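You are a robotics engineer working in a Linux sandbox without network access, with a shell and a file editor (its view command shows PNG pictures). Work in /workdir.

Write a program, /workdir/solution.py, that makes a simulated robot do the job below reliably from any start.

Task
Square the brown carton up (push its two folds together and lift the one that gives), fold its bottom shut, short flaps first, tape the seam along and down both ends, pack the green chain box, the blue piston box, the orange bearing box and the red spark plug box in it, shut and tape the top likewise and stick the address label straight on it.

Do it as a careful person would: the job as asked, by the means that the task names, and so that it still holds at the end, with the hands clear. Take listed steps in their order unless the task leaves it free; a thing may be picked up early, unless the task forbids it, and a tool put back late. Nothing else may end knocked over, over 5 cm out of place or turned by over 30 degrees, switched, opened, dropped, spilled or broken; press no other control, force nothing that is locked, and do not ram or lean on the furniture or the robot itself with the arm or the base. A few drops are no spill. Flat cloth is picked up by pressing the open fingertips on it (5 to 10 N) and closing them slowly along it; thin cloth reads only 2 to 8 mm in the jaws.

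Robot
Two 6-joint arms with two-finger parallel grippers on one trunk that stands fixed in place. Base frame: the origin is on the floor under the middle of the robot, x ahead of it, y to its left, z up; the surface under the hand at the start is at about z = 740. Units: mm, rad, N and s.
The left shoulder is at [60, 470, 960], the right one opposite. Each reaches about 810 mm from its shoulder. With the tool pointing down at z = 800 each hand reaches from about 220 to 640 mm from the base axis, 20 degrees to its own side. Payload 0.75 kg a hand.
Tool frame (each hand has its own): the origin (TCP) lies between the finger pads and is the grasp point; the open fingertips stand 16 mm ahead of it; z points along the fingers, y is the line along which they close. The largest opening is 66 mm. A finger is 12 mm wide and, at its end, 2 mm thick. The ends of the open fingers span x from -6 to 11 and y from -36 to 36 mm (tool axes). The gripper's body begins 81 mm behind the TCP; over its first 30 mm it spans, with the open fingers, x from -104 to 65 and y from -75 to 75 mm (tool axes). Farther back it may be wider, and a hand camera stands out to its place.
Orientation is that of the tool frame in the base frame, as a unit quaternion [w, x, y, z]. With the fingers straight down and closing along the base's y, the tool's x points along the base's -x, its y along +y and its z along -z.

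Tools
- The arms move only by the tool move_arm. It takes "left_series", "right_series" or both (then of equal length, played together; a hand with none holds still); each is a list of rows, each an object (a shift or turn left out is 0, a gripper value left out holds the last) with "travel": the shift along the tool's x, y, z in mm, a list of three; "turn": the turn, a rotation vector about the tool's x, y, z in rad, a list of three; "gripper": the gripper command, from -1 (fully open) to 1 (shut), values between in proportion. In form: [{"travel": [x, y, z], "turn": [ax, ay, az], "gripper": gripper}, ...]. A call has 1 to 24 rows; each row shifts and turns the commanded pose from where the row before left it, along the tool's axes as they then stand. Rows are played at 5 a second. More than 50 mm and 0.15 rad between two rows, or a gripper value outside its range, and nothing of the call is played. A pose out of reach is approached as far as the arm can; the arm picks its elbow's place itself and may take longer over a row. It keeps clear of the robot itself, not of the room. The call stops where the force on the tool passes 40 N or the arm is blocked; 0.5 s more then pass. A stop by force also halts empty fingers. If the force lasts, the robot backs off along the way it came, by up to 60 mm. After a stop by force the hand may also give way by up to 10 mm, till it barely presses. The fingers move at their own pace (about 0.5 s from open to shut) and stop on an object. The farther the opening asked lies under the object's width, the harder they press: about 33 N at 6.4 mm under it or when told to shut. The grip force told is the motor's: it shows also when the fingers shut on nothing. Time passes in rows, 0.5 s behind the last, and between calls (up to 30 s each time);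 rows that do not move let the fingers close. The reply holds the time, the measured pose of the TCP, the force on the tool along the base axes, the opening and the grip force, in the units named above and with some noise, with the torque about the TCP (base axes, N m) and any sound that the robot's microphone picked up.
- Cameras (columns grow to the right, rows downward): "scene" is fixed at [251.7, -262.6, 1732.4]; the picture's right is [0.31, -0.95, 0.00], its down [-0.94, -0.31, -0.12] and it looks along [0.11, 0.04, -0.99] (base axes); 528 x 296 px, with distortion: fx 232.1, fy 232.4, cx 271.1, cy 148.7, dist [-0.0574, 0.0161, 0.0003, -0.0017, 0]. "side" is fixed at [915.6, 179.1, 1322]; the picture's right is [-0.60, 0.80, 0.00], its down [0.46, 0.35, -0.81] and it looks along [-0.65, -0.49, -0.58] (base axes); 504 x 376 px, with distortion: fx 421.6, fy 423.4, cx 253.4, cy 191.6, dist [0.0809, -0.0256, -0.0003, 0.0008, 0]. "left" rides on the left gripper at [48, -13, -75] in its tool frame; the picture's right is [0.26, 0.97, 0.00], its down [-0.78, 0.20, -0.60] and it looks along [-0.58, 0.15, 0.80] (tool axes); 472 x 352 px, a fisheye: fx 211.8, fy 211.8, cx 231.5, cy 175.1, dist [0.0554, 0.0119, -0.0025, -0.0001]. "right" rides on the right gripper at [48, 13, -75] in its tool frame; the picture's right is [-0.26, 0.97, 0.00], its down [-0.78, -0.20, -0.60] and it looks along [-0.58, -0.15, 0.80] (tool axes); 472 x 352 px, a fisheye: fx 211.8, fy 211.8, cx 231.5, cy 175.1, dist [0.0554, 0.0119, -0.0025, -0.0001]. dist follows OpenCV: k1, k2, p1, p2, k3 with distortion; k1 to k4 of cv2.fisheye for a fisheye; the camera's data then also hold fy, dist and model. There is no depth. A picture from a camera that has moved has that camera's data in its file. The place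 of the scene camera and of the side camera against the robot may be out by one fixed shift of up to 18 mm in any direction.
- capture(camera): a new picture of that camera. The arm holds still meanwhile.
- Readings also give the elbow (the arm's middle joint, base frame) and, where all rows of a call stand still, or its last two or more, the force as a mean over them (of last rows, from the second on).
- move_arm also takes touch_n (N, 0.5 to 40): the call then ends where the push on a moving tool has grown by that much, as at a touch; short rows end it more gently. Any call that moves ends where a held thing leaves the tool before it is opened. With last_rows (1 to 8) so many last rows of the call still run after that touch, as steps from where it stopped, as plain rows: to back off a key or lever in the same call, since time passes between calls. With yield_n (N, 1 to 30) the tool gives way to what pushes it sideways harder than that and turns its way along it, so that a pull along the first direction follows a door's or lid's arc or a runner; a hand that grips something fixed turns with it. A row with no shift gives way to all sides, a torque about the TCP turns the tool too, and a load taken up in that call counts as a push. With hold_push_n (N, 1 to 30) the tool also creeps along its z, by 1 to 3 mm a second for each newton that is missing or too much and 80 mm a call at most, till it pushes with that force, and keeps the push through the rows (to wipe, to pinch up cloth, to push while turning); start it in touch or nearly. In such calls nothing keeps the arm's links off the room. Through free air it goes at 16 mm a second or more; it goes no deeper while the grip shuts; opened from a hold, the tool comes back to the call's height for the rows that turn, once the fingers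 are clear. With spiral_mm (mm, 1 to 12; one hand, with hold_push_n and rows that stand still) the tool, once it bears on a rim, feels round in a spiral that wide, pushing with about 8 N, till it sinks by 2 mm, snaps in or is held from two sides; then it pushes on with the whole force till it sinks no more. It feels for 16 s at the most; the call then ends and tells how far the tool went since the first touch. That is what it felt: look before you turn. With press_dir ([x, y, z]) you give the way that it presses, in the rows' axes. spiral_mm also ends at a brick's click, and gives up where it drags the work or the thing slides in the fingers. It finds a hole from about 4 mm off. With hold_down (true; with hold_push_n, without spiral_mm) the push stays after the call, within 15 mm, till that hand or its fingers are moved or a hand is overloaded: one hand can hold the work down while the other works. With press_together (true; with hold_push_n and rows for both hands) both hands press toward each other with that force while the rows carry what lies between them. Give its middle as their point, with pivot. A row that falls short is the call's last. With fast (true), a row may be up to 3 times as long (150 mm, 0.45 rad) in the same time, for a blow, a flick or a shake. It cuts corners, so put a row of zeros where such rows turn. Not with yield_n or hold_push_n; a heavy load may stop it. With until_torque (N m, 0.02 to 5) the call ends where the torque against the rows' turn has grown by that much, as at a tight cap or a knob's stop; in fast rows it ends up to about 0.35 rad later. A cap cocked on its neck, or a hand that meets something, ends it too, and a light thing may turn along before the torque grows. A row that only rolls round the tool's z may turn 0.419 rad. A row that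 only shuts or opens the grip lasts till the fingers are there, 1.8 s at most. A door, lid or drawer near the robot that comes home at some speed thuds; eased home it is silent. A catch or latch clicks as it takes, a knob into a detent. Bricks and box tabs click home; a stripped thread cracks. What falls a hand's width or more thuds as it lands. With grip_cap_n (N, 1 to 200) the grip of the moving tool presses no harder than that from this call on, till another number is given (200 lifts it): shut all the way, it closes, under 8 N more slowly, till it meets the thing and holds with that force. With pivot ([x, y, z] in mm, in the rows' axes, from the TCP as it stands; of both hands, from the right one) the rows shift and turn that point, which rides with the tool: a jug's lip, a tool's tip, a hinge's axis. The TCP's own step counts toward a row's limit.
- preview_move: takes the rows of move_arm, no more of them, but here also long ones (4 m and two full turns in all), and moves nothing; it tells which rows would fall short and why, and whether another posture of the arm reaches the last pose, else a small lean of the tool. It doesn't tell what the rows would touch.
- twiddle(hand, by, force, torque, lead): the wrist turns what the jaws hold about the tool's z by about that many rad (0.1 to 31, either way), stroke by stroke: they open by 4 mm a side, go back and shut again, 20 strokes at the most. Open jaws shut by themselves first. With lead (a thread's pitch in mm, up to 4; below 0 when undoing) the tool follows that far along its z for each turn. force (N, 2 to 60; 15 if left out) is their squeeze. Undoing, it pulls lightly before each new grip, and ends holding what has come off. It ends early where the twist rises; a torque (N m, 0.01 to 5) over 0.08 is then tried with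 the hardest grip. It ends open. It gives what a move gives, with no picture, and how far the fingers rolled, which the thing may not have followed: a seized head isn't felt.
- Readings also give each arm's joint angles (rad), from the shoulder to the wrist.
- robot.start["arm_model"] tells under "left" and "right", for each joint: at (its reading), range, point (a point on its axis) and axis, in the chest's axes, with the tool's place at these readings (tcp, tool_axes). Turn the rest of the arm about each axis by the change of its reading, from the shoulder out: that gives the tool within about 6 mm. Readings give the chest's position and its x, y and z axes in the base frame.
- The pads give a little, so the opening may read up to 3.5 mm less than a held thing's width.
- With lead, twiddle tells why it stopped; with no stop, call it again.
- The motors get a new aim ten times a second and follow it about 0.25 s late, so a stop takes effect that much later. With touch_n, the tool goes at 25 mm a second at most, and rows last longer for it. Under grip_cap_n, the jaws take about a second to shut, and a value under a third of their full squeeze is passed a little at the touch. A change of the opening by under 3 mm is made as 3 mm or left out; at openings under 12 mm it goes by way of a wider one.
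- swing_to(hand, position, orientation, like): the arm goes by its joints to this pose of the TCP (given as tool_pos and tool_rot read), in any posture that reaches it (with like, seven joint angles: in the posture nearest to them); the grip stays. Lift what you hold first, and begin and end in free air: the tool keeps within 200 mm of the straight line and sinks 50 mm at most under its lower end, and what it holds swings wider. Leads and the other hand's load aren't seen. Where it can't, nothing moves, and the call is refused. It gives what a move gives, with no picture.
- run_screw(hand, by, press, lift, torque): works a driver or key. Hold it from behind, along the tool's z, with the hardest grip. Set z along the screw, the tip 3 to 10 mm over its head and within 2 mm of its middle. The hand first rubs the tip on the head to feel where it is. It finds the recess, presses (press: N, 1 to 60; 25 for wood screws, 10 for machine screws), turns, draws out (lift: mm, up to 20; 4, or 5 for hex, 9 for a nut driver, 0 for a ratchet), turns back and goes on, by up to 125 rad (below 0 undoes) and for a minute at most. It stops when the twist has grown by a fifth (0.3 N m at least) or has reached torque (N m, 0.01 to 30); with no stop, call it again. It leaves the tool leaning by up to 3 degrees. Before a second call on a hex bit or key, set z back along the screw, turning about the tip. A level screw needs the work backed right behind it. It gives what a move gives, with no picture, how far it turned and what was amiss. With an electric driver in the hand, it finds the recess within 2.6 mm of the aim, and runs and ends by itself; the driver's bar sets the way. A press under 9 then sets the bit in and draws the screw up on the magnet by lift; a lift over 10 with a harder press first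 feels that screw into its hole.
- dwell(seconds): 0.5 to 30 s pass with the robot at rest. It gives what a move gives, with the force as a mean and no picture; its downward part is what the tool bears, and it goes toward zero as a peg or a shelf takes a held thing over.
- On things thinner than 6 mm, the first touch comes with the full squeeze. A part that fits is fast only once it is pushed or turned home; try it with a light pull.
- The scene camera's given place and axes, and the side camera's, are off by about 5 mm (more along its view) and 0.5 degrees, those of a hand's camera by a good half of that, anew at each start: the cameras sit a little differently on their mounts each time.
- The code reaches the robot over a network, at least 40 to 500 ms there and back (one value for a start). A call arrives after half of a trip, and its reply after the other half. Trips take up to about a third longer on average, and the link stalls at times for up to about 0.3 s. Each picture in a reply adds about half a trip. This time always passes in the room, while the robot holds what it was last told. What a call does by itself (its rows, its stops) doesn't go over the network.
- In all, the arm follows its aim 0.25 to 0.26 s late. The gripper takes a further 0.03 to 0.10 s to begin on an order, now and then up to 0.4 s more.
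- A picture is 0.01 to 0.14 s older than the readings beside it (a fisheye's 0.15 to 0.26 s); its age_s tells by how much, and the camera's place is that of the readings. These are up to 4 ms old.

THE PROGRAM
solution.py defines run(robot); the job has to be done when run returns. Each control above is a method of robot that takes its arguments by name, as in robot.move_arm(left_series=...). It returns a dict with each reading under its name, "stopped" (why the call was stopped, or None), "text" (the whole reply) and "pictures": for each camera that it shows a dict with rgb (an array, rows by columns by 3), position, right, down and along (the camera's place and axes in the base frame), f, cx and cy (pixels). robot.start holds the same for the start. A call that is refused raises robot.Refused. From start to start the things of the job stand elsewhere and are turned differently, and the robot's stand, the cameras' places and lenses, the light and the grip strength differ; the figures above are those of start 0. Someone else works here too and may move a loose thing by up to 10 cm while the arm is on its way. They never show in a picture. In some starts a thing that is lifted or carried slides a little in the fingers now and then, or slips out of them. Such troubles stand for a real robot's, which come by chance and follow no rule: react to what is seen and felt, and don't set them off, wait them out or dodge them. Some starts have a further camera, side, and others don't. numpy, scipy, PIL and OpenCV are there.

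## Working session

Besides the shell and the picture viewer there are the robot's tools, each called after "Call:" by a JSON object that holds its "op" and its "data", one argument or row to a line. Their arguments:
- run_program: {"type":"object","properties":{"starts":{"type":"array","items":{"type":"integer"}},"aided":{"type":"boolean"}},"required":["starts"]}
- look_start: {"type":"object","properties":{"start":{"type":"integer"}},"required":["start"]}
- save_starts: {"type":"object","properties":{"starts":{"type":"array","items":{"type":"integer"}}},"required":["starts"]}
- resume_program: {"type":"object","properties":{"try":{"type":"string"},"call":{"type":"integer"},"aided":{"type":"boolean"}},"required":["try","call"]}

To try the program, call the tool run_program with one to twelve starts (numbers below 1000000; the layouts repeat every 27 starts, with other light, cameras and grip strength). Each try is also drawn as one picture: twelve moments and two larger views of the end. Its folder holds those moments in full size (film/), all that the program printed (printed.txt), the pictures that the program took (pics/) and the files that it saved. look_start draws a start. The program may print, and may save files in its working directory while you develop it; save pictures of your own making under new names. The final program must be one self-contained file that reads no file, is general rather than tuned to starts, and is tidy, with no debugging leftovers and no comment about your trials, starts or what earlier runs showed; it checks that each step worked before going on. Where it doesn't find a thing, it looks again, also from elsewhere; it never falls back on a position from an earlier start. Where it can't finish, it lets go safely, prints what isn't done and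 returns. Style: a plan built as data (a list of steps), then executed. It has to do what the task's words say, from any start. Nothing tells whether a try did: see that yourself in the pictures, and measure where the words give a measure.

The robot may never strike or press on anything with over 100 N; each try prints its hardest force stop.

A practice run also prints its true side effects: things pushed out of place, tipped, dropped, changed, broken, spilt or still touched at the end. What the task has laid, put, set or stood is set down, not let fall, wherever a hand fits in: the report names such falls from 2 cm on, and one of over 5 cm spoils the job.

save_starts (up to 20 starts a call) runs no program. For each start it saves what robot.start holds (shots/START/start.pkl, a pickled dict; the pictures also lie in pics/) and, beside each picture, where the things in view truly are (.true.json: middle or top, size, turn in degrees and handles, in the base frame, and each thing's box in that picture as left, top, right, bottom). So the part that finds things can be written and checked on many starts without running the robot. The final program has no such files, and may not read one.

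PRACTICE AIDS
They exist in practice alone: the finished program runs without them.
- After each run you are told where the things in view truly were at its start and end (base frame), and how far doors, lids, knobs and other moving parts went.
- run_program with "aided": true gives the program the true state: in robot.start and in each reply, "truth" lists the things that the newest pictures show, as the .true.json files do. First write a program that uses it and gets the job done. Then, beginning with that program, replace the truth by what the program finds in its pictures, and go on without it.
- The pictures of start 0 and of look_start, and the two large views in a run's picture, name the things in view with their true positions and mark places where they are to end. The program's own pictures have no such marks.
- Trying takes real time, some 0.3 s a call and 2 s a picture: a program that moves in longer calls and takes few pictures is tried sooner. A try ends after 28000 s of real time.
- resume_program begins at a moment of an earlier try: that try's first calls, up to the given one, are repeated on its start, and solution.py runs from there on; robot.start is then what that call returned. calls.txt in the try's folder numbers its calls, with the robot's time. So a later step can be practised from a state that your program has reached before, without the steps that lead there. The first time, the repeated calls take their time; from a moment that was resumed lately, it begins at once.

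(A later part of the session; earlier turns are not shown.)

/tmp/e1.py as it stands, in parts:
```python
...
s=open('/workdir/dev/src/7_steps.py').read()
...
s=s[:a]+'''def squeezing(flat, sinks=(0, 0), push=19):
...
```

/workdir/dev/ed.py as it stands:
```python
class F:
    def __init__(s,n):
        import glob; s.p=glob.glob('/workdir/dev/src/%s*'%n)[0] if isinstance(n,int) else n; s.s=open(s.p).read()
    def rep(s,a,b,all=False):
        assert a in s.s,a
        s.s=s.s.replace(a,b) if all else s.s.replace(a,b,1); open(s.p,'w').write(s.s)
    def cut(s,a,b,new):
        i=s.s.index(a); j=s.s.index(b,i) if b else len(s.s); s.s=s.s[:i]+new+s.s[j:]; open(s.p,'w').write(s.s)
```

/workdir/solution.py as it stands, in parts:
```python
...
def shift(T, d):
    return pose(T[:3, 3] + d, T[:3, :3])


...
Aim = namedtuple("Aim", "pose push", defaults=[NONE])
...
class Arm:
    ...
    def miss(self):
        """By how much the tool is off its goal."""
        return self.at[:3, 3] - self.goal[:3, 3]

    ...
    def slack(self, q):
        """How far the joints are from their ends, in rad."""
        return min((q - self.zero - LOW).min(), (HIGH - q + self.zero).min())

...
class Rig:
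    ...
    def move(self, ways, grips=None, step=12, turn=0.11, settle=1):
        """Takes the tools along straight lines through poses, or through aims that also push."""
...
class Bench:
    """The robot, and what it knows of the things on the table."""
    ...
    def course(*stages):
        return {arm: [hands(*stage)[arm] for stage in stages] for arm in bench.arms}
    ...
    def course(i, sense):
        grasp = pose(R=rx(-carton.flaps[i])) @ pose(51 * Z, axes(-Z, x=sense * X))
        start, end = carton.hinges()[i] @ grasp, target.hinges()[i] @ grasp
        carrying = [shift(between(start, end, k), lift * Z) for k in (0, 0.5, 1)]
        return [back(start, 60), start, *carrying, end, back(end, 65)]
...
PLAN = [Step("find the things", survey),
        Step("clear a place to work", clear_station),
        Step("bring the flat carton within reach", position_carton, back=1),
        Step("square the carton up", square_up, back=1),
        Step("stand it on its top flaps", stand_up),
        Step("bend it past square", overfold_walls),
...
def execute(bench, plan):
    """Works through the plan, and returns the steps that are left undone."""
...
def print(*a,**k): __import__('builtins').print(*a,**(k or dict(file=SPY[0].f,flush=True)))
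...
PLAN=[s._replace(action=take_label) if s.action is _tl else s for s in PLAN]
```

```bash
cd /workdir && sed -n '/^== bring the flat/,/^== stand/p' runs/091_start135/log.txt | cut -c1-200 | head -60
```

```text
== bring the flat carton within reach (8 min)
#80 222s L [ 251 -226  873] e[ 0 -1  0] w66.0 f22 R [ 212 -375  897] e[4 0 1] w66.0 f7
   find flat carton True 0.83 [ 285. -271.] -74 err [4.6 3.3] -2.5
#83 232s L [ 319  332 1026] e[-1  2  2] w66.0 f5 R [ 310 -366  781] e[-1  1 -2] w66.0 f6
#84 234s R [ 312 -367  752] e[0 0 4] p[ 0  0 -8] w64.5 f34
#85 236s R [ 318 -361  753] e[0 0 0] w66.0 f7 stopped in row 4 (right hand): the force on the tool passed its limit at 40 N (the readings are from after the stop); the commanded pose is now the measur
!! TROUBLE Trouble('a move ended early (stopped in row 4 (right hand): the force on the tool passed its limit at 40 N (the readings are from after the stop); the commanded pose is now the measured one
   T#86 pic23 BB:0 BT:0 BW:178 FB:0 FT:0 LB:0 LT:0 LW:2 RT:0 | carton [290, -268, 742] y-75.0 t0 | inside [247, -280, 814] y-75.0 tNone
Could not bring the flat carton within reach: a move ended early (stopped in row 4 (right hand): the force on the tool passed its limit at 40 N (the readings are from after the stop); the commanded po
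#88 237s L [ 318  332 1025] e[-1  0 -1] w66.0 f6 R [ 317 -361  753] e[ 0 -1  0] w66.0 f6
#89 238s L [ 318  332 1025] e[-1  0 -1] w66.0 f5 R [ 317 -362  753] e[-1 -1  0] w66.0 f6
#90 240s R [ 316 -363  846] e[-2 -2  3] w66.0 f8
#91 244s L [ 320  331 1021] e[ 0  1 -3] w66.0 f6 R [ 319 -332 1028] e[-1 -2  4] w66.0 f4
#92 245s R [ 318 -330 1029] e[-2 -1  5] w66.0 f8
   anchor right [4.692, 0.018] -> [5.403, 0.016]
== clear a place to work (9 min)
   T#93 pic25 BB:0 BT:0 BW:178 FB:0 FT:0 LT:0 LW:2 RT:0 | carton [290, -268, 742] y-75.0 t0 | inside [247, -279, 813] y-75.0 tNone
   -> resume at 94
== bring the flat carton within reach (9 min)
#95 253s L [ 254 -219  876] e[3 1 2] w66.0 f21 R [ 212 -386  895] e[0 2 2] w66.0 f6
   find flat carton True 0.77 [ 291. -269.] -75 err [ 0.6 -1.4] -0.4
#98 262s L [ 321  329 1025] e[ 1 -1  1] w66.0 f9 R [ 315 -365  783] e[0 1 0] w66.0 f7
#99 264s R [ 316 -366  752] e[0 0 4] p[ 0  0 -8] w64.7 f28
#100 265s R [ 322 -360  753] e[0 0 0] w66.0 f7 stopped in row 4 (right hand): the force on the tool passed its limit at 40 N (the readings are from after the stop); the commanded pose is now the measu
!! TROUBLE Trouble('a move ended early (stopped in row 4 (right hand): the force on the tool passed its limit at 40 N (the readings are from after the stop); the commanded pose is now the measured one
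   T#101 pic28 BB:0 BT:0 BW:178 FB:0 FT:0 LB:0 LT:0 LW:2 RT:0 | carton [301, -261, 742] y-77.0 t0 | inside [257, -271, 814] y-77.0 tNone
Could not bring the flat carton within reach: a move ended early (stopped in row 4 (right hand): the force on the tool passed its limit at 40 N (the readings are from after the stop); the commanded po
#103 266s L [ 323  328 1024] e[ 3 -2  0] w66.0 f9 R [ 321 -361  753] e[0 0 0] w66.0 f6
#104 267s L [ 324  328 1025] e[ 3 -2  0] w66.0 f9 R [ 322 -361  753] e[ 0 -1  0] w66.0 f6
#105 269s R [ 322 -362  845] e[ 0 -2  2] w66.0 f6
#106 274s L [ 322  329 1024] e[ 3 -1  0] w66.0 f8 R [ 319 -334 1027] e[-1 -4  3] w66.0 f6
#107 274s R [ 318 -331 1028] e[-2 -1  4] w66.0 f7
   anchor right [4.681, 0.012] -> [4.351, 0.011]
== clear a place to work (9 min)
   T#108 pic30 BB:0 BT:0 BW:178 FB:0 FT:0 LB:0 LT:0 LW:2 | carton [301, -261, 742] y-78.0 t0 | inside [257, -271, 813] y-78.0 tNone
   -> resume at 109
== bring the flat carton within reach (9 min)
#110 282s L [ 259 -225  874] e[ 3 -5  1] w66.0 f24 R [ 217 -386  896] e[1 1 3] w66.0 f5
   find flat carton True 0.81 [ 301. -264.] -78 err [-0.  -2.8] 0.2
#113 291s L [ 323  326 1024] e[ 3 -4  0] w66.0 f9 R [ 321 -362  782] e[-1  0 -1] w66.0 f8
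#114 293s R [ 322 -363  752] e[ 0 -1  4] p[ 0  0 -8] w65.1 f32
#115 298s R [ 443 -253  753] e[ 3 -7  5] p[ 0  0 -8] w64.9 f23
#116 299s R [ 449 -248  753] e[ 3 -7  5] p[ 0  0 -8] w64.9 f22
#117 300s R [ 451 -246  753] e[  8 -13   5] p[ 0  0 -8] w65.1 f22
#118 302s R [ 441 -234  796] e[-2 -1 -2] w66.0 f6
#119 306s L [ 398 -129  893] e[ 7 -3  0] w66.0 f6 R [ 380 -281  904] e[0 1 1] w66.0 f9
   find flat carton True 0.76 [ 413. -149.] -70 err [-1.3 -3.7] 0.1
   T#122 pic35 BB:0 BT:0 BW:178 FB:0 FT:0 LB:0 LT:0 LW:2 RT:0 | carton [414, -145, 742] y-70.0 t0 | inside [372, -160, 813] y-70.0 tNone
   -> resume at 123
== square the carton up (10 min)
#124 313s L [376 -42 770] e[ 3 -2 -8] w66.0 f19 R [ 500 -390  781] e[-1 -1  3] w66.0 f12
#125 315s L [375 -40 743] e[2 0 5] p[ 0  0 -4] w65.6 f25 R [ 499 -391  743] e[-1 -2  5] p[ 0  0 -4] w64.7 f23
#126 316s L [382 -53 744] e[ 5 -2  3] w66.0 f17 R [ 497 -380  744] e[ 0 -3 -3] w66.0 f13
#127 318s L [382 -53 744] e[ 5 -2  2] w66.0 f17 R [ 497 -381  746] e[ 0 -3 -3] w66.0 f12
#128 319s L [382 -53 744] e[ 5 -2  2] w66.0 f15 R [ 497 -381  748] e[ 1 -3 -3] w66.0 f13
#129 320s L [381 -53 743] e[ 4 -1  1] p[  7 -18  -2] w66.0 f24 R [ 495 -379  748] e[-1 -2 -3] p[-7 18  0] w66.0 f25
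#130 325s L [381 -53 744] e[ 4 -2  1] p[  4 -11  -2] w66.0 f14 R [ 487 -347  834] e[ 2 -1  5] p[-4 11  0] w66.0 f17
#131 329s L [382 -54 747] e[ 5 -1  4] p[ 2 -5 -1] w66.0 f3 R [ 443 -239  884] e[-5  7  6] p[-2  5  0] w66.0 f8
#132 332s L [383 -53 747] e[ 5 -1  4] w66.0 f2 R [ 478 -332  877] e[-1 -1  0] w66.0 f12
#133 334s L [366 -18 798] e[ 2 -3 -5] w66.0 f12 R [ 488 -360  925] e[-1 -1 -2] w66.0 f6
```

```bash
cd /workdir && sed -n '205,335p' dev/src/7_steps.py
```

```text
    top = 140 * sin(shear) + 2
    hook = [hand(-126 + 0.55 * steeper, top + z - steeper / 3, 50 + steeper) for z in (50, 13)]
    hook.append(hand(-96, top + 14, 50))
    return hook, [hand(-76, top + 42, 50), hand(-55, top + 72, 50)], [hand(-30, 262, 50), hand(-10, 272, 90)]


def workable(bench, flat, solids):
    """The least room that the hands have for squaring the carton and standing it up, if it lies so."""
    middle, near = apply(flat, (70, 0, 0))[0], apply(flat, [(-110, 0, 0), (250, 0, 0)])[:, 0].min()
    if min(middle - 60, near - 42) < bench.edge:
        return -99
    legs = sum(squeezing(flat), [beside(flat, 3)])
    rates = [lambda: ease(bench.left, [legs[i][0] for i in (0, 2, -1)], solids, OPEN, Load()),
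             lambda: ease(bench.right, [legs[i][1] for i in (0, 2, 4, 11)], solids, OPEN, Load()),
             lambda: ease(bench.right, hooking(flat)[0], FIXTURES, OPEN, Load()) - 4,
             lambda: ease(bench.right, sum(hooking(flat), []), solids, OPEN, Load()) + 4,
             lambda: gaps(filling(bench.flat.solids(flat), 20), solids[1:]).min() + 4,
             lambda: min(gaps(arm.balls(arm.solve(aim.pose), OPEN)[:TIPS], solids[1:]).min()
                         for arm, aim in zip(bench.arms, legs[0]))]
    least = 99
    for rate in rates:
        least = min(least, rate())
        if least < 0:
            break
    return least


def obstructs(bench, flat, box, T=None):
    """Whether a box would be in the way of the hands that square the carton up."""
    return workable(bench, flat, FIXTURES + box.solids(T)) < min(13, workable(bench, flat, FIXTURES))


def drag_course(bench, gone=(), movable=()):
    """The cheapest course on which to drag the flat carton to where it can be worked on. Moving a box costs, too."""
    start, outline = bench.flat.pose, filling(bench.flat.solids(pose()), 20)
    outline = outline[(np.abs(outline[:, :2] - (70, 0)) > (160, 110)).any(1)]
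    middle, solids = apply(start, (70, 0, 0)), bench.solids(bench.flat, *gone)[1:]

    def askew(node):
        return max(0, abs(wrap(bench.flat.turn + 8 * node[2] + 88)) - 20)
    queue, done, fixed = [(0, (0, 0, 0), 0, [])], set(), bench.solids(bench.flat, *gone, *movable)
    while queue and len(done) < 9000:
        cost, node, _, course = heapq.heappop(queue)
        if not node:
            return course
        if node in done:
            continue
        done.add(node)
        T = shift(about(middle, rz(8 * node[2])) @ start, (20 * node[0], 20 * node[1], 0))
        room = -99 if askew(node) else workable(bench, T, fixed)
        if room >= 4:
            extra = 120 * sum(obstructs(bench, T, box) for box in movable) + 20 * max(0, 13 - room)
            heapq.heappush(queue, (cost + extra, (), len(done), course + [T]))
        cost += 8 * max(0, 8 - gaps(moved(T, outline), solids).min()) - 2.5 * askew(node)
        for step in product((-1, 0, 1), repeat=3):
            following = tuple(np.add(node, step))
            if following not in done:
                entry = cost + 20 * norm(np.array(step)) + 2.5 * askew(following), following, len(done), course + [T]
                heapq.heappush(queue, entry)
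    raise Trouble("there is no place to square the carton up")


def find_flat(bench):
    views = bench.observe(apply(bench.flat.pose, (70, 0, 0)), bench.arms[::-1], 200)
    if not bench.flat.find(views, 130):
        bench.search(bench.flat)


def position_carton(bench):
    """Drags the flat carton under two fingertips until both hands can get at its folds."""
    arm, flat = bench.right, bench.flat
    for enough in (6, 3, 2, 1, 0):
        find_flat(bench)
        if workable(bench, flat.pose, bench.solids(flat)) > enough:
            return
        course, solids = drag_course(bench), bench.solids(flat)
        presses = [tip((100, 0, 8), leaning(toward, tilt), x=sense * toward)
                   for tilt in (0, 15, 30) for toward in (X, -Y, -X, Y) for sense in (1, -1)]
        press = best(presses, lambda P: ease(arm, [T @ P for T in course], solids, OPEN), what="drag the carton")
        bench.travel({arm: shift(course[0] @ press, 35 * Z), bench.left: bench.resting(bench.left)}, OPEN)
        bench.move({arm: [course[0] @ press, Aim(course[0] @ press, -8 * Z)]})
        bench.move({arm: [Aim(T @ press, -8 * Z) for T in course]}, step=9, turn=0.06)
        bench.move({arm: Aim(shift(arm.goal, -arm.miss * [1, 1, 0]), -8 * Z)})
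        flat.pose = level(arm.at @ inverse(press))
        bench.slide({arm: 50 * Z})
    raise Trouble("the carton did not come to lie within reach")


def square_up(bench):
    """Pushes the two folds together and lifts the one that gives. If the carton rises unopened, it pushes anew."""
    left, right = bench.arms
    flat = bench.flat.pose

    def follow(leg, step):
        bench.move(dict(zip(bench.arms, map(list, zip(*leg)))), step=step)
        return (right.miss - left.miss) @ flat[:3, 0]

    def meet(height):
        sinks = list(lags)
        for _ in range(6):
            follow(squeezing(flat, sinks)[0], 5)
            if right.at[2, 3] > height - 0.7:
                break
            sinks[1] += min(height - right.at[2, 3], 2.5)
        return sinks
    bench.travel(dict(zip(bench.arms, beside(flat, 40))), OPEN)
    follow([beside(flat, 0, 4)], 8)
    table, lags = right.at[2, 3], [np.clip(arm.miss[2] - 4.5, -7, 7) for arm in bench.arms]
    lever = max(abs(cross(arm.goal[:3, 3] - arm.shoulder, flat[:3, 0])[2]) for arm in bench.arms)
    for height, force in ((4, 19), (4.5, 22), (3, 22), (5.5, 21), (4, 22)):
        _, push, lift, swing, let_back = squeezing(flat, meet(table + height), min(force, BENDING / GIVE[0] / lever))
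        require(follow(push, 5) > -22, "the fingertips slid over a fold")
        spread = follow(lift, 6)
        require(spread > -22, "the fingertips slid over a fold")
        if spread <= 10:
            break
        follow(lift[::-1] + push, 9)
    require(spread <= 10, "the carton rose without opening")
    follow(swing, 9)
    follow(let_back, 9)
    bench.slide({left: 60 * Z - 40 * flat[:3, 0], right: 50 * Z + 30 * flat[:3, 0]}, step=20, settle=0)
    bench.loose.remove(bench.flat)
    try:
        bench.locate(*[lying(flat, shear) for shear in (39, 35, 43, 30, 48, 4)])
        require(bench.carton.shear > 20, "the carton is still flat")
    except Trouble:
        bench.loose.append(bench.flat)
        bench.carton = None
        raise
```

```bash
cd /workdir && sed -n '790,956p' dev/src/7_steps.py
```

```text
    bench.move({arm: shift(above, -15 * Z)}, step=16, settle=0)
    require(lies_inside(bench.carton, bench.rig.look(arm), box), "the %s is not to be seen in the carton" % name)
    bench.loose.remove(box)


def laying(carton, grasp, x, z):
    """The left tool's pose with the label lying along the carton's top, its held end at x and raised by z."""
    return pose(carton.point(x, 0, z), carton.pose[:3, :3] @ rz(180) @ ry(-10) @ grasp[:3, :3])


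def on_feeder(view, label):
    """Whether a view shows the label still lying on its feeder."""
    pixels = view.project(apply(label.pose, level_grid((-25, 55), (-30, 31), label.height, 4)))
    print('   feeder %.2f'%sample(view.looks("white"), pixels).mean())
    return sample(view.looks("white"), pixels).mean() > 0.35


def find_label(bench):
    """The label as it now lies. After a mishap it may have shifted on its feeder, and is looked for by itself."""
    def look():
        return bench.observe(apply(bench.label.pose, (-20, 0, 75)), [bench.left], 130)
    shifted = bare_label(bench.label.pose, bench.label.height)
    if bench.retry and shifted.find(look(), 60):
        return shifted
    require(any(bench.confirm(bench.label, look()) for _ in range(4)), "the label does not stay in its place")
    return bench.label


def take_label(bench):
    """Pinches the label's overhanging end with the left hand, and draws it off its feeder."""
    arm = bench.left
    if arm in bench.held:
        return
    bench.locate(bench.carton)
    label = find_label(bench)

    def room(grasp):
        T = label.pose @ grasp
        return min(ease(arm, [back(T, 90), T], bench.solids(bench.label), 24),
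                   ease(arm, [laying(bench.carton, grasp, 54, z) for z in (80, 12)], bench.solids(bench.carton), 0))
    grasps = [pose((-57, 0, 77), rz(swing) @ axes(X * cos(30) - Z * sin(30), y=sense * Z))
              for swing in (0, -15, 15, -30) for sense in (1, -1)]
    bench.label.grasp = best(grasps, room, what="take the label")
    T, inward = label.pose @ bench.label.grasp, label.pose[:3, 0]
    bench.travel({arm: back(T, 90)}, OPEN)
    require(replace(label).find([bench.rig.look(arm)], 25), "the label is no longer where it was")
    bench.move({arm: shift(T, 3 * Z - 50 * inward)}, {arm: 24}, step=15)
    bench.move({arm: T}, step=10)
    bench.grip({arm: 0})
    bench.held[arm] = bench.label
    bench.move({arm: [shift(T, rise * Z - out * inward) for rise, out in ((15, 30), (75, 90), (150, 90))]}, step=8)
    if on_feeder(bench.rig.look(arm), label):
        release(bench, arm, OPEN)
        raise Trouble("the hand did not get the label")


def dab(carton, x, z, force=0):
    """The right hand's fingertips over the label."""
    return Aim(tip(carton.point(x, 0, z), leaning(-carton.along, 15), x=carton.along), -force * Z)


def lay_label(bench):
    """Lays the label on the carton with the left hand, and lets go once the right one holds it down."""
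    left, right = bench.arms
    grasp = bench.label.grasp
    bench.travel({left: laying(bench.carton, grasp, 54, 86)})
    bench.check_carton(left)
    carton = bench.carton
    bench.travel({left: laying(carton, grasp, 54, 86)})
    bench.move({left: laying(carton, grasp, 54, 12)}, step=8)
    bench.travel({right: dab(carton, -35, 56)}, 45)
    bench.move({right: [dab(carton, -35, 6), dab(carton, -35, 6, 8)]}, step=10, settle=3)
    release(bench, left, 12)


def press_label(bench):
    """Draws the left hand off the label's end, and presses the label on all along."""
    (left, right), carton = bench.arms, bench.carton
    if bench.retry:
        bench.travel({right: dab(carton, -35, 56)}, 45)
    else:
        bench.move({left: laying(carton, bench.label.grasp, 94, 18)}, step=6, settle=0)
        retreat(bench, left, [out * carton.along + rise * Z for out, rise in ((40, 80), (0, 80), (0, 40))])
        bench.rest(left)
    for x in (-50, -15, 10, 30, 48):
        bench.move({right: [shift(right.goal, 14 * Z), dab(carton, x, 20), dab(carton, x, 6, 8)]}, step=10, settle=2)
    bench.slide({right: 60 * Z}, step=20, settle=0)


def inspect_label(bench):
    views = bench.locate(bench.carton)
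    label = bare_label(bench.carton.pose, ON_BOTTOM + 6)
    require(label.find(views, 50), "the label is not to be seen on the carton")
    x, y, _ = apply(inverse(bench.carton.pose), label.place)
    turn = wrap(label.turn - bearing(bench.carton.along), 180)
    print("The label lies %.0f mm along and %.0f mm across from the middle, turned by %.0f degrees." % (x, y, turn))
    require(abs(x) < 44 and abs(y) < 34 and abs(turn) < 8, "the label does not lie straight on the top")


def clear_hands(bench):
    bench.rest(*bench.arms)


# ---------------------------------------------------------------- steps: recovering

def withdraw(bench):
    """After a mishap: notes what has left the hands, lets go of card and backs off."""
    for arm, thing in list(bench.held.items()):
        if thing is bench.label:
            if arm.emptied:
                release(bench, arm, 30)
        elif arm.emptied or arm.width < 10:
            thing.pose = on_table(*apply(arm.at, arm.load.balls[:, :3].mean(0))[:2], thing.turn)
            bench.fallen = thing if thing.name in BOXES else None
            release(bench, arm, 30)
    free = [arm for arm in bench.arms if arm not in bench.held]
    bench.rig.play({arm: [(arm.reading + arm.zero, NONE)] for arm in bench.arms}, settle=0)
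    bench.grip({arm: min(OPEN, arm.width + 20) for arm in free}, grip_cap_n=200)
    for arm in bench.arms:
        home = unit((arm.shoulder - arm.goal[:3, 3]) * [1, 1, 0])
        if arm.goal[2, 3] < TABLE + 300 + 150 * (arm in bench.held):
            retreat(bench, arm, [rise * Z + out * home for rise, out in ((90, 0), (90, 30), (60, 40), (30, 50))])
    bench.rest(*free)


def empty_hands(bench):
    """Puts down the gun or a box. The label stays in the hand, as it would stick."""
    for thing in list(bench.held.values()):
        if thing is bench.gun:
            return_gun(bench)
        elif thing is not bench.label:
            relay(bench, thing, thing.place, lambda T: True)


def lay_flat(bench):
    """Brushes over a thin box that has fallen, so that it tips onto its face if it has landed on its edge."""
    box, bench.fallen = bench.fallen, None
    if box is None or BOXES[box.name][2] > width_of(box) / 2:
        return
    length, width, height = BOXES[box.name]
    edgewise = replace(small_box(box.name, length, height, width), pose=box.pose, doubt=(18, 88))
    solids = bench.solids(box)
    if not edgewise.find(bench.look_round(box.place), 170, bench.taken(box)):
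        return

    def brushing(hold, toward):
        return [shift(edgewise.pose @ hold, far * toward + rise * Z)
                for far, rise in ((-32, 70), (-32, 17), (22, 17), (22, 70))]

    def room(arm, hold, toward):
        landing = filling(box.solids(shift(edgewise.pose, 34 * toward)), 14)
        return min(ease(arm, brushing(hold, toward), solids, 0), gaps(landing, solids[1:]).min() + 8)
    options = [(arm, hold, sense * edgewise.pose[:3, 1]) for tilt in (0, 20, 32, 42) for arm in bench.arms
               for hold in holds(edgewise, tilt) for sense in (1, -1)]
    arm, hold, toward = best(options, lambda option: room(*option), what="tip the %s over" % box.name)
    bench.travel({arm: brushing(hold, toward)[0]}, 0)
    bench.move({arm: brushing(hold, toward)[1:]}, step=14, settle=0)
    bench.search(box)


def refind_carton(bench):
    carton = bench.carton
    if carton:
        sprung = [carton.folded(long=48)] if min(carton.long) > 80 else []
        bench.locate(carton, *sprung, *filter(None, [bench.coming]))
```

```bash
cd /workdir && cat dev/src/2_arm.py | sed -n '1,256p'
```

```text
# ---------------------------------------------------------------- the arms

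LOW = np.array([-3.054, -1.815, 0.035, -3.054, 0.10, -3.054])
HIGH = np.array([3.054, 1.2217, 3.1067, 3.054, 2.199, 3.054])
FLANGE = np.array([[0, 0, 1.0], [0, 1, 0], [-1, 0, 0]])
UPPER_ARM, FOREARM, HAND = np.array([60, 0, 300.0]), 300.0, 200.0
STICKING = np.array([5.0, 11.5, 10.0, 4.0, 2.5, 5.0]) / 1000  # rad by which a moving joint trails
GIVE = np.array([13.0, 4.0, 3.7, 12.0, 4.5, 12.0]) / 1e6  # rad per N mm
BENDING = 0.116  # rad by which a joint may give before the arm counts as blocked
OPEN = 66.0

# The hand as balls in the tool frame; a finger's y is counted from its pad.
FINGER = np.array([(x, r, z, r) for z, r, xs in ((12, 3, (-1, 6)), (0, 4, (-3, 9)), (-16, 6, (-4, 12)),
                                                 (-38, 9, (-5, 16)), (-60, 12, (-6, 20))) for x in xs], float)
PALM = np.array([(x, y, -93, 13) for x in (-17, 17) for y in (-62, -31, 0, 31, 62)]
                + [(46, 0, -82, 19), (-82, 0, -110, 24), (-50, 0, -120, 24),
                   (0, 0, -130, 38), (0, 0, -165, 36), (0, 0, -200, 36)], float)
TIPS = 2 * len(FINGER)

Aim = namedtuple("Aim", "pose push", defaults=[NONE])
Load = namedtuple("Load", "balls weight centre nose", defaults=[np.zeros((0, 4)), 0.0, NONE, NONE])


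class Arm:
    """One arm's kinematics and state. Joint angles are true ones: the reading plus the zero error."""

    def __init__(self, name, start):
        self.name = name
        self.side = 1 if name == "right" else -1
        self.shoulder = np.array([60, -470 * self.side, 960.0])
        self.zero = np.zeros(6)
        self.load = Load()
        self.softness, self.lessons = np.array([0.35, 0.7]), [(0.01, 0, 0.0035), (0, 0.01, 0.007)]
        self.read(start)
        self.opening = self.width
        self.mount = inverse(self.told) @ camera_pose(start["pictures"][name])
        self.blind = np.zeros(np.shape(start["pictures"][name]["rgb"])[:2], bool)
        self.table_tones = NONE
        self.emptied = False  # whether what it held has left the fingers
        self.restart()

    def read(self, reply):
        w, *v = reply[self.name + "_tool_rot"]
        self.told = pose(reply[self.name + "_tool_pos"], Rotation.from_quat([*v, w]).as_matrix())
        self.reading = np.delete(np.array(reply[self.name + "_joint angles"], float), 2)
        self.width = reply[self.name + "_grip_width"]

    def restart(self):
        """Takes the measured pose for the commanded one, which is in doubt at the start and after a stop."""
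        self.command, self.order, self.aim = self.told, self.reading, self.reading + self.zero
        self.sense, self.push, self.lost = np.zeros(6), NONE, True

    @property
    def goal(self):
        return self.forward(self.aim)

    @property
    def at(self):
        return self.forward(self.reading + self.zero)

    @property
    def miss(self):
        """By how much the tool is off its goal."""
        return self.at[:3, 3] - self.goal[:3, 3]

    def chain(self, q):
        """The tool's pose, and a point on and the direction of each joint's axis."""
        s, a = self.side, np.degrees(q)
        waist = rz(s * a[0])
        elbow = self.shoulder + waist @ ry(a[1]) @ UPPER_ARM
        forearm = waist @ ry(a[1] + a[2] - 90)
        wrist = elbow + FOREARM * forearm[:, 0]
        rolled = forearm @ rx(s * a[3])
        hand = rolled @ ry(a[4]) @ rx(s * a[5])
        points = [self.shoulder, self.shoulder, elbow, wrist, wrist, wrist]
        directions = [s * Z, waist[:, 1], waist[:, 1], s * forearm[:, 0], rolled[:, 1], s * hand[:, 0]]
        return pose(wrist + HAND * hand[:, 0], hand @ FLANGE), points, directions

    def forward(self, q):
        return self.chain(q)[0]

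    def solve(self, T):
        """The joint angles for a tool pose, elbow up and wrist bent down; None if there are none."""
        w = T[:3, 3] - HAND * T[:3, 2] - self.shoulder
        d, upper, s = norm(w), norm(UPPER_ARM), self.side
        if not 120 < d < upper + FOREARM - 2:
            return None
        waist, rise = np.arctan2(w[1], w[0]), np.arcsin(w[2] / d)
        up = rise + np.arccos((upper ** 2 + d * d - FOREARM ** 2) / (2 * upper * d))
        fore = rise - np.arccos((FOREARM ** 2 + d * d - upper ** 2) / (2 * FOREARM * d))
        lift = np.arctan2(UPPER_ARM[2], UPPER_ARM[0]) - up
        M = (rz(np.degrees(waist)) @ ry(-np.degrees(fore))).T @ T[:3, :3] @ FLANGE.T
        q = np.array([s * waist, lift, np.pi / 2 - lift - fore, s * np.arctan2(M[1, 0], -M[2, 0]),
                      np.arccos(np.clip(M[0, 0], -1, 1)), s * np.arctan2(M[0, 1], M[0, 2])])
        return q if self.slack(q) > 0 else None

    def slack(self, q):
        """How far the joints are from their ends, in rad."""
        return min((q - self.zero - LOW).min(), (HIGH - q + self.zero).min())

    def yielding(self, q, sense, push):
        """By how much the joints fall short of their order at q: by sag, by friction, and under load and push."""
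        T, points, directions = self.chain(q)
        R, load = T[:3, :3], self.load
        upper, fore, hand = points[2] - points[1], points[3] - points[2], 100 * R[:, 2] - 12 * R[:, 0]
        weights = [NONE, 44 * upper + 44 * fore + 33 * hand, 30 * (fore + hand), 70 * hand, 56 * hand, 60 * hand]
        force = push + load.weight * Z
        torque = cross(R @ load.nose, push) + cross(R @ load.centre, load.weight * Z)
        sag = [cross(a, w)[2] / 1e6 for a, w in zip(directions, weights)]
        strain = [a @ (cross(T[:3, 3] - p, force) + torque) for p, a in zip(points, directions)]
        return np.array([sag, STICKING * sense, GIVE * strain])

    def order_for(self, q, sense, push):
        """What the soft joints must be told so that they come to rest at q."""
        return q - self.zero + [*self.softness, 1] @ self.yielding(q, sense, push)

    def learn(self):
        """Fits this arm's sag and friction anew, after a move through free air."""
        sag, friction, strain = self.yielding(self.aim, self.sense, self.push)
        self.lessons += list(zip(sag, friction, self.order - self.reading - strain))[:3]
        table = np.array(self.lessons)
        self.softness = np.linalg.lstsq(table[:, :2], table[:, 2], rcond=None)[0].clip(0, 1.3)

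    def balls(self, q, opening=None, load=None):
        """The arm as balls: the fingers first, then the rest of the hand, the links and the load."""
        T, points, _ = self.chain(q)
        finger = FINGER + [0, (self.opening if opening is None else opening) / 2, 0, 0]
        links = [(*(a + (b - a) * k), 30) for a, b, ks in ((points[3], points[2], np.linspace(0.15, 1, 6)),
                                                           (points[2], points[1], (0.2, 0.4, 0.6))) for k in ks]
        hand = np.vstack([finger, finger * [1, -1, 1, 1], PALM])
        return np.vstack([moved(T, hand), links, moved(T, (load or self.load).balls)])


def clearance(a, b):
    """The least distance between two sets of balls."""
    return (norm(a[:, None, :3] - b[None, :, :3]) - a[:, None, 3] - b[None, :, 3]).min()


def as_aims(way):
    way = way if isinstance(way, list) else [way]
    return [a if isinstance(a, Aim) else Aim(a) for a in way]


def subdivide(ways, step, turn):
    """Cuts the arms' ways, which are of equal length, into equally many short steps."""
    fine = {arm: way[:1] for arm, way in ways.items()}
    for i in range(1, len(next(iter(ways.values())))):
        legs = {arm: way[i - 1:i + 1] for arm, way in ways.items()}
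        rows = max(max(*np.divide(apart(a.pose, b.pose), (step, turn)), norm(a.push - b.push) / 4, 1)
                   for a, b in legs.values())
        rows = int(np.ceil(rows - 1e-6))
        for arm, (a, b) in legs.items():
            fine[arm] += [Aim(between(a.pose, b.pose, k), a.push + (b.push - a.push) * k)
                          for k in np.arange(1, rows + 1) / rows]
    return fine


class Rig:
    """Moves the two arms and takes pictures."""

    def __init__(self, robot):
        self.robot = robot
        self.left, self.right = self.arms = Arm("left", robot.start), Arm("right", robot.start)
        self.sounds = []

    def other(self, arm):
        return self.left if arm is self.right else self.right

    def take(self, reply):
        for arm in self.arms:
            arm.read(reply)
        for line in reply["text"].splitlines():
            if "heard:" in line:
                self.sounds += line.split("heard:")[1].replace(",", " ").split()
        return reply

    def play(self, paths, grips=None, settle=1, **options):
        """Takes the arms through lists of (joint angles, push); grips are openings in mm."""
        grips, tracks = grips or {}, {}
        length = max([len(path) for path in paths.values()], default=0) + settle
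        for arm in (a for a in self.arms if a in paths or a in grips):
            path = paths.get(arm) or [(arm.aim, arm.push)]
            q, sense = arm.aim, arm.sense
            tracks[arm] = [(q, sense, arm.push, arm.order, arm.command)]
            for following, push in path + path[-1:] * (length - len(path)):
                q, sense = following, np.clip(sense + (following - q) / 0.002, -1, 1)
                order = arm.order_for(q, sense, push)
                tracks[arm].append((q, sense, push, order, arm.forward(order)))
            arm.opening = grips.get(arm, arm.opening)
        i = 0
        while i < length:
            if any(np.greater(apart(t[i][4], t[i + 1][4]), (48, 0.145)).any() for t in tracks.values()):
                for arm, track in tracks.items():
                    middle = [(a + b) / 2 for a, b in zip(track[i][:4], track[i + 1][:4])]
                    track.insert(i + 1, (*middle, arm.forward(middle[3])))
                length += 1
            else:
                i += 1
        for first in range(0, length if tracks else 0, 24):
            self.send({arm: track[first:first + 25] for arm, track in tracks.items()}, grips, options)

    def send(self, tracks, grips, options, leeway=10):
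        """Plays the rows of one call. Once, a row may fall short by the leeway."""
        series = {}
        for arm, track in tracks.items():
            grip = {"gripper": float(1 - 2 * grips[arm] / OPEN)} if arm in grips else {}
            steps = [inverse(a[4]) @ b[4] for a, b in zip(track, track[1:])]
            series[arm.name + "_series"] = [
                {"travel": d[:3, 3].tolist(), "turn": rotvec(d[:3, :3]).tolist(), **grip} for d in steps]
        reply = self.take(self.robot.move_arm(**series, **options))
        for arm, track in tracks.items():
            arm.aim, arm.sense, arm.push, arm.order, arm.command = track[-1]
        short = re.search(r"row (\d+): [^;]*; short by ([\d.]+) mm and ([\d.]+) rad", reply["text"])
        if short and not reply["stopped"] and float(short[2]) + 150 * float(short[3]) < leeway:
            for arm in tracks:
                arm.lost = True
            rest = {arm: track[int(short[1]):] for arm, track in tracks.items() if len(track) > int(short[1]) + 1}
            if rest:
                self.send(rest, grips, options, 0)
        elif reply["stopped"] or "out of reach" in reply["text"]:
            for arm in tracks:
                arm.restart()
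                arm.emptied |= "%s hand): the held thing left" % arm.name in reply["text"]
            raise Trouble("a move ended early (%s)" % (reply["stopped"] or "out of reach"))

    def anchor(self, arm):
        """Tells the robot the commanded pose outright; all other moves are only steps from it."""
        *v, w = Rotation.from_matrix(arm.command[:3, :3]).as_quat().tolist()
        self.take(self.robot.swing_to(hand=arm.name, position=arm.command[:3, 3].tolist(), orientation=[w, *v],
                                      like=np.insert(arm.order, 2, 0).tolist()))
        arm.lost = False

    def move(self, ways, grips=None, step=12, turn=0.11, settle=1):
        """Takes the tools along straight lines through poses, or through aims that also push."""
        ways = {arm: [Aim(arm.goal, arm.push)] + as_aims(way) for arm, way in ways.items()}
        paths = {arm: [(arm.solve(a.pose), a.push) for a in way[1:]]
                 for arm, way in subdivide(ways, step, turn).items()}
        for arm, path in paths.items():
            qs = [arm.aim] + [q for q, _ in path]
            if any(q is None for q in qs) or np.abs(np.diff(qs, axis=0)).max() > 1:
                raise Trouble("the %s arm cannot follow its way" % arm.name)
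        self.play(paths, grips, settle)

    def grip(self, grips, **options):
        self.play({}, grips, settle=2, **options)
        for arm in grips:
            arm.opening, arm.emptied = arm.width, False

    def slide(self, offsets, **manner):
        """Shifts the tools and ends their push."""
        self.move({arm: shift(arm.goal, offset) for arm, offset in offsets.items()}, **manner)

    def look(self, arm):
        return View(self.robot.capture(camera=arm.name)["pictures"][arm.name], arm, self.other(arm))
```

```bash
cd /workdir && for f in runs/09[01]_*/log.txt runs/08[0-9]_*/log.txt; do awk -v F=$f '/^== bring the flat/{p=1} /^== square/{p=0} p && /p\[ 0  0 -8\]/{printf "%s ", $0; n++; if(n%1==0) print ""}' $f | head -2 | sed "s|^|$(echo $f | cut -d/ -f2) |" | cut -c1-110; done | head -70
```

```text
091_start135 #84 234s R [ 312 -367  752] e[0 0 4] p[ 0  0 -8] w64.5 f34 
091_start135 #99 264s R [ 316 -366  752] e[0 0 4] p[ 0  0 -8] w64.7 f28 
091_start137 #29 67s R [ 433 -156  752] e[0 0 4] p[ 0  0 -8] w65.8 f17 
091_start137 #30 70s R [ 410 -161  753] e[ 9 -5  5] p[ 0  0 -8] w65.5 f14 
091_start138 #29 75s R [ 544 -242  748] e[-1 -2  0] p[ 0  0 -8] w65.9 f12 
091_start138 #30 80s R [ 429 -229  750] e[ 8 -8  2] p[ 0  0 -8] w65.6 f11 
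091_start140 #39 94s R [ 405 -245  753] e[-2  0  5] p[ 0  0 -8] w64.8 f23 
091_start140 #40 97s R [ 404 -252  753] e[ 9 -4  5] p[ 0  0 -8] w65.2 f14 
091_start143 #29 67s R [ 457 -184  754] e[ 0 -1  6] p[ 0  0 -8] w66.1 f20 
091_start143 #30 69s R [ 443 -189  755] e[11 -6  7] p[ 0  0 -8] w65.0 f16 
091_start144 #40 103s R [ 349 -189  751] e[0 0 3] p[ 0  0 -8] w65.2 f21 
091_start144 #41 106s R [ 381 -175  751] e[-11  13   3] p[ 0  0 -8] w64.5 f22 
091_start146 #39 82s R [ 470 -205  751] e[ 1 -1  3] p[ 0  0 -8] w66.1 f17 
091_start146 #40 85s R [ 416 -238  752] e[2 6 4] p[ 0  0 -8] w65.8 f13 
091_start147 #39 100s R [ 409 -256  749] e[ 0 -1  1] p[ 0  0 -8] w65.9 f18 
091_start147 #40 102s R [ 418 -228  749] e[  5 -12   1] p[ 0  0 -8] w65.9 f21 
091_start148 #41 89s R [ 361 -308  753] e[ 1 -2  5] p[ 0  0 -8] w64.7 f32 
091_start148 #42 92s R [ 408 -271  753] e[ 3 -6  5] p[ 0  0 -8] w64.7 f28 
091_start149 #49 127s R [ 371 -176  753] e[0 0 5] p[ 0  0 -8] w65.6 f24 
091_start149 #50 130s R [ 414 -119  754] e[ 3 -3  6] p[ 0  0 -8] w65.3 f23 
091_start150 #39 103s R [ 397 -233  750] e[ 0 -2  2] p[ 0  0 -8] w66.0 f20 
091_start150 #40 105s R [ 411 -220  751] e[ 2 -8  3] p[ 0  0 -8] w66.0 f24 
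091_start151 #49 120s R [ 327 -283  752] e[0 0 4] p[ 0  0 -8] w65.7 f23 
091_start151 #50 124s R [ 398 -207  751] e[-1 -5  3] p[ 0  0 -8] w65.0 f27 
080_start100 #30 61s R [ 409 -186  751] e[ 0 -1  3] p[ 0  0 -8] w66.1 f22 
080_start100 #31 63s R [ 407 -191  752] e[ 6 -8  4] p[ 0  0 -8] w65.5 f12 
080_start104 #29 98s R [ 503 -207  752] e[ 1 -1  4] p[ 0  0 -8] w65.8 f19 
080_start104 #30 100s R [ 514 -196  752] e[  8 -10   4] p[ 0  0 -8] w65.2 f19 
080_start106 #59 163s R [ 447 -274  752] e[ 1 -1  4] p[ 0  0 -8] w65.8 f19 
080_start106 #60 166s R [ 424 -222  752] e[ 10 -10   4] p[ 0  0 -8] w65.5 f13 
080_start87 #57 155s R [ 437 -324  749] e[-1  0  1] p[ 0  0 -8] w65.9 f15 
080_start87 #58 158s R [ 474 -272  749] e[ 3 -8  1] p[ 0  0 -8] w65.3 f19 
086_start104 #29 67s R [ 501 -205  748] e[ 0 -1  0] p[ 0  0 -8] w65.8 f13 
086_start104 #30 69s R [ 510 -193  748] e[ 5 -9  0] p[ 0  0 -8] w65.8 f17 
086_start112 #29 74s R [ 445 -104  749] e[ 0 -1  1] p[ 0  0 -8] w65.8 f14 
086_start112 #30 79s R [ 430 -155  750] e[0 8 2] p[ 0  0 -8] w65.3 f15 
086_start115 #30 83s R [346 -97 755] e[ 1 -1  7] p[ 0  0 -8] w66.0 f24 
086_start115 #31 85s R [382 -83 755] e[-12  13   7] p[ 0  0 -8] w65.0 f25 
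086_start118 #29 76s R [ 529 -256  752] e[0 0 4] p[ 0  0 -8] w66.0 f16 
086_start118 #30 80s R [ 404 -278  753] e[7 2 5] p[ 0  0 -8] w65.4 f13 
086_start125 #39 103s R [ 350 -172  752] e[2 0 4] p[ 0  0 -8] w65.7 f21 
086_start125 #40 106s R [ 384 -152  753] e[-3  0  5] p[ 0  0 -8] w65.1 f19 
086_start128 #39 100s R [ 522 -277  753] e[ 1 -1  5] p[ 0  0 -8] w66.0 f18 
086_start128 #40 104s R [ 455 -266  753] e[ 10 -10   5] p[ 0  0 -8] w65.2 f15 
086_start129 #30 102s R [ 467 -308  752] e[0 2 4] p[ 0  0 -8] w65.8 f18 
086_start129 #31 108s R [ 428 -265  752] e[-4  1  4] p[ 0  0 -8] w66.0 f23 
086_start130 #41 117s R [ 529 -307  751] e[-1  0  3] p[ 0  0 -8] w65.9 f17 
086_start130 #42 121s R [ 524 -219  751] e[  6 -13   3] p[ 0  0 -8] w65.5 f9 
086_start132 #39 98s R [ 379 -237  753] e[ 0 -1  5] p[ 0  0 -8] w65.9 f27 
086_start132 #40 100s R [ 387 -189  753] e[ 12 -12   5] p[ 0  0 -8] w65.8 f25 
086_start134 #39 95s R [ 400 -168  751] e[ 1 -1  3] p[ 0  0 -8] w65.3 f17 
086_start134 #40 97s R [ 399 -171  752] e[ 5 -4  4] p[ 0  0 -8] w65.4 f13 
```

```bash
cd /workdir && python - <<'E'
import sys
sys.path.insert(0,'/workdir/dev')
from ed import F
F(7).rep("""        bench.move({arm: [course[0] @ press, Aim(course[0] @ press, -8 * Z)]})
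""","""        bench.move({arm: [course[0] @ press, Aim(course[0] @ press, -8 * Z)]})
        press = shift(press, max(0, arm.miss[2] - 2) * Z)
""")
E
dev/build final; grep -n "print(\|open(\|import \|truth\|pickle" solution.py; awk 'length>120' solution.py | wc -l; sed -n 1,30p solution.py
```

```text
2327 solution.py
6:import heapq
7:import re
8:from collections import Counter, namedtuple
9:from dataclasses import dataclass, field, replace
10:from itertools import combinations, islice, product
12:import cv2
13:import numpy as np
14:from scipy.optimize import least_squares
15:from scipy.spatial.transform import Rotation
2172:    print("The label lies %.0f mm along and %.0f mm across from the middle, turned by %.0f degrees." % (x, y, turn))
2299:        print("Could not %s: %s." % (step.what, trouble))
2327:    print("Not done: %s." % "; ".join(step.what for step in undone) if undone else "The carton is packed and labelled.")
2
"""Makes up a flat carton, packs four boxes in it, tapes it shut and labels it.

Units are mm and N. Angles are in degrees, except joint angles, which are in rad.
A pose is a 4 x 4 matrix in the base frame; a solid is a (pose, half sizes) pair.
"""
import heapq
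import re
from collections import Counter, namedtuple
from dataclasses import dataclass, field, replace
from itertools import combinations, islice, product

import cv2
import numpy as np
from scipy.optimize import least_squares
from scipy.spatial.transform import Rotation

X, Y, Z = np.eye(3)
NONE = np.zeros(3)
TABLE = 740.0


class Trouble(Exception):
    """Something did not turn out as intended."""


def require(condition, complaint):
    if not condition:
        raise Trouble(complaint)
```

```bash
cd /workdir && awk 'length>120{print FILENAME": "FNR": "$0}' dev/src/*.py; python - <<'E'
import sys
sys.path.insert(0,'/workdir/dev')
from ed import F
F(8).rep("""    undone = execute(Bench(robot), PLAN)
    print("Not done: %s." % "; ".join(step.what for step in undone) if undone else "The carton is packed and labelled.")
""","""    undone = [step.what for step in execute(Bench(robot), PLAN)]
    print("Not done: %s." % "; ".join(undone) if undone else "The carton is packed and labelled.")
""")
E
dev/build final; awk 'length>120{print FNR": "$0}' solution.py
```

```text
dev/src/5_carton.py: 71:         return replace(self, flaps=tuple(old if new is None else new for old, new in zip(self.flaps, [long, short] * 2)))
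dev/src/6_room.py: 65:         return [[]] + [[via] for via in vias if via is not None and arm.slack(via) > 0 and np.abs(via - start).max() < 1.5]
dev/src/7_steps.py: 572:     print('      steer x%.0f z%.0f model %.0f seen %.0f k%.2f seam'%(x,z-carton.rim,y,sides[scores.argmax()],scores.max()),carton.pose[:2,3].round(1),round(bearing(carton.along),1))
2327 solution.py
959:         return replace(self, flaps=tuple(old if new is None else new for old, new in zip(self.flaps, [long, short] * 2)))
1090:         return [[]] + [[via] for via in vias if via is not None and arm.slack(via) > 0 and np.abs(via - start).max() < 1.5]
```

```bash
cd /workdir && sed -n 68,72p dev/src/5_carton.py; sed -n 58,66p dev/src/6_room.py
```

```text
    def folded(self, long=None, short=None):
        """The carton with a pair of its flaps at another angle."""
        return replace(self, flaps=tuple(old if new is None else new for old, new in zip(self.flaps, [long, short] * 2)))

    """Ways to the joint angles q that keep off the solids, with the arm's balls along them; short ones first."""
    def detours(start):
        T = arm.forward(start)
        home = unit((arm.shoulder - T[:3, 3]) * [1, 1, 0])
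        offsets = [rise * Z + out * home for rise, out in ((60, 0), (130, 30), (165, 0), (60, 120), (220, 110))]
        vias = [arm.solve(shift(T, offset)) for offset in [*offsets, -60 * T[:3, 2]]]
        vias += [start - [0, lift, -lift / 2, 0, 0, 0] for lift in (0.3, 0.55)]
        return [[]] + [[via] for via in vias if via is not None and arm.slack(via) > 0 and np.abs(via - start).max() < 1.5]
```

```bash
cd /workdir && python - <<'E'
import sys
sys.path.insert(0,'/workdir/dev')
from ed import F
F(5).rep("""        return replace(self, flaps=tuple(old if new is None else new for old, new in zip(self.flaps, [long, short] * 2)))
""","""        flaps = tuple(old if new is None else new for old, new in zip(self.flaps, [long, short] * 2))
        return replace(self, flaps=flaps)
""")
F(6).rep("""        return [[]] + [[via] for via in vias if via is not None and arm.slack(via) > 0 and np.abs(via - start).max() < 1.5]
""","""        vias = [via for via in vias if via is not None and arm.slack(via) > 0]
        return [[]] + [[via] for via in vias if np.abs(via - start).max() < 1.5]
""")
E
dev/build final; awk 'length>120{print FNR": "$0}' solution.py; cp solution.py /tmp/final_v1.py
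```

```text
2329 solution.py
```

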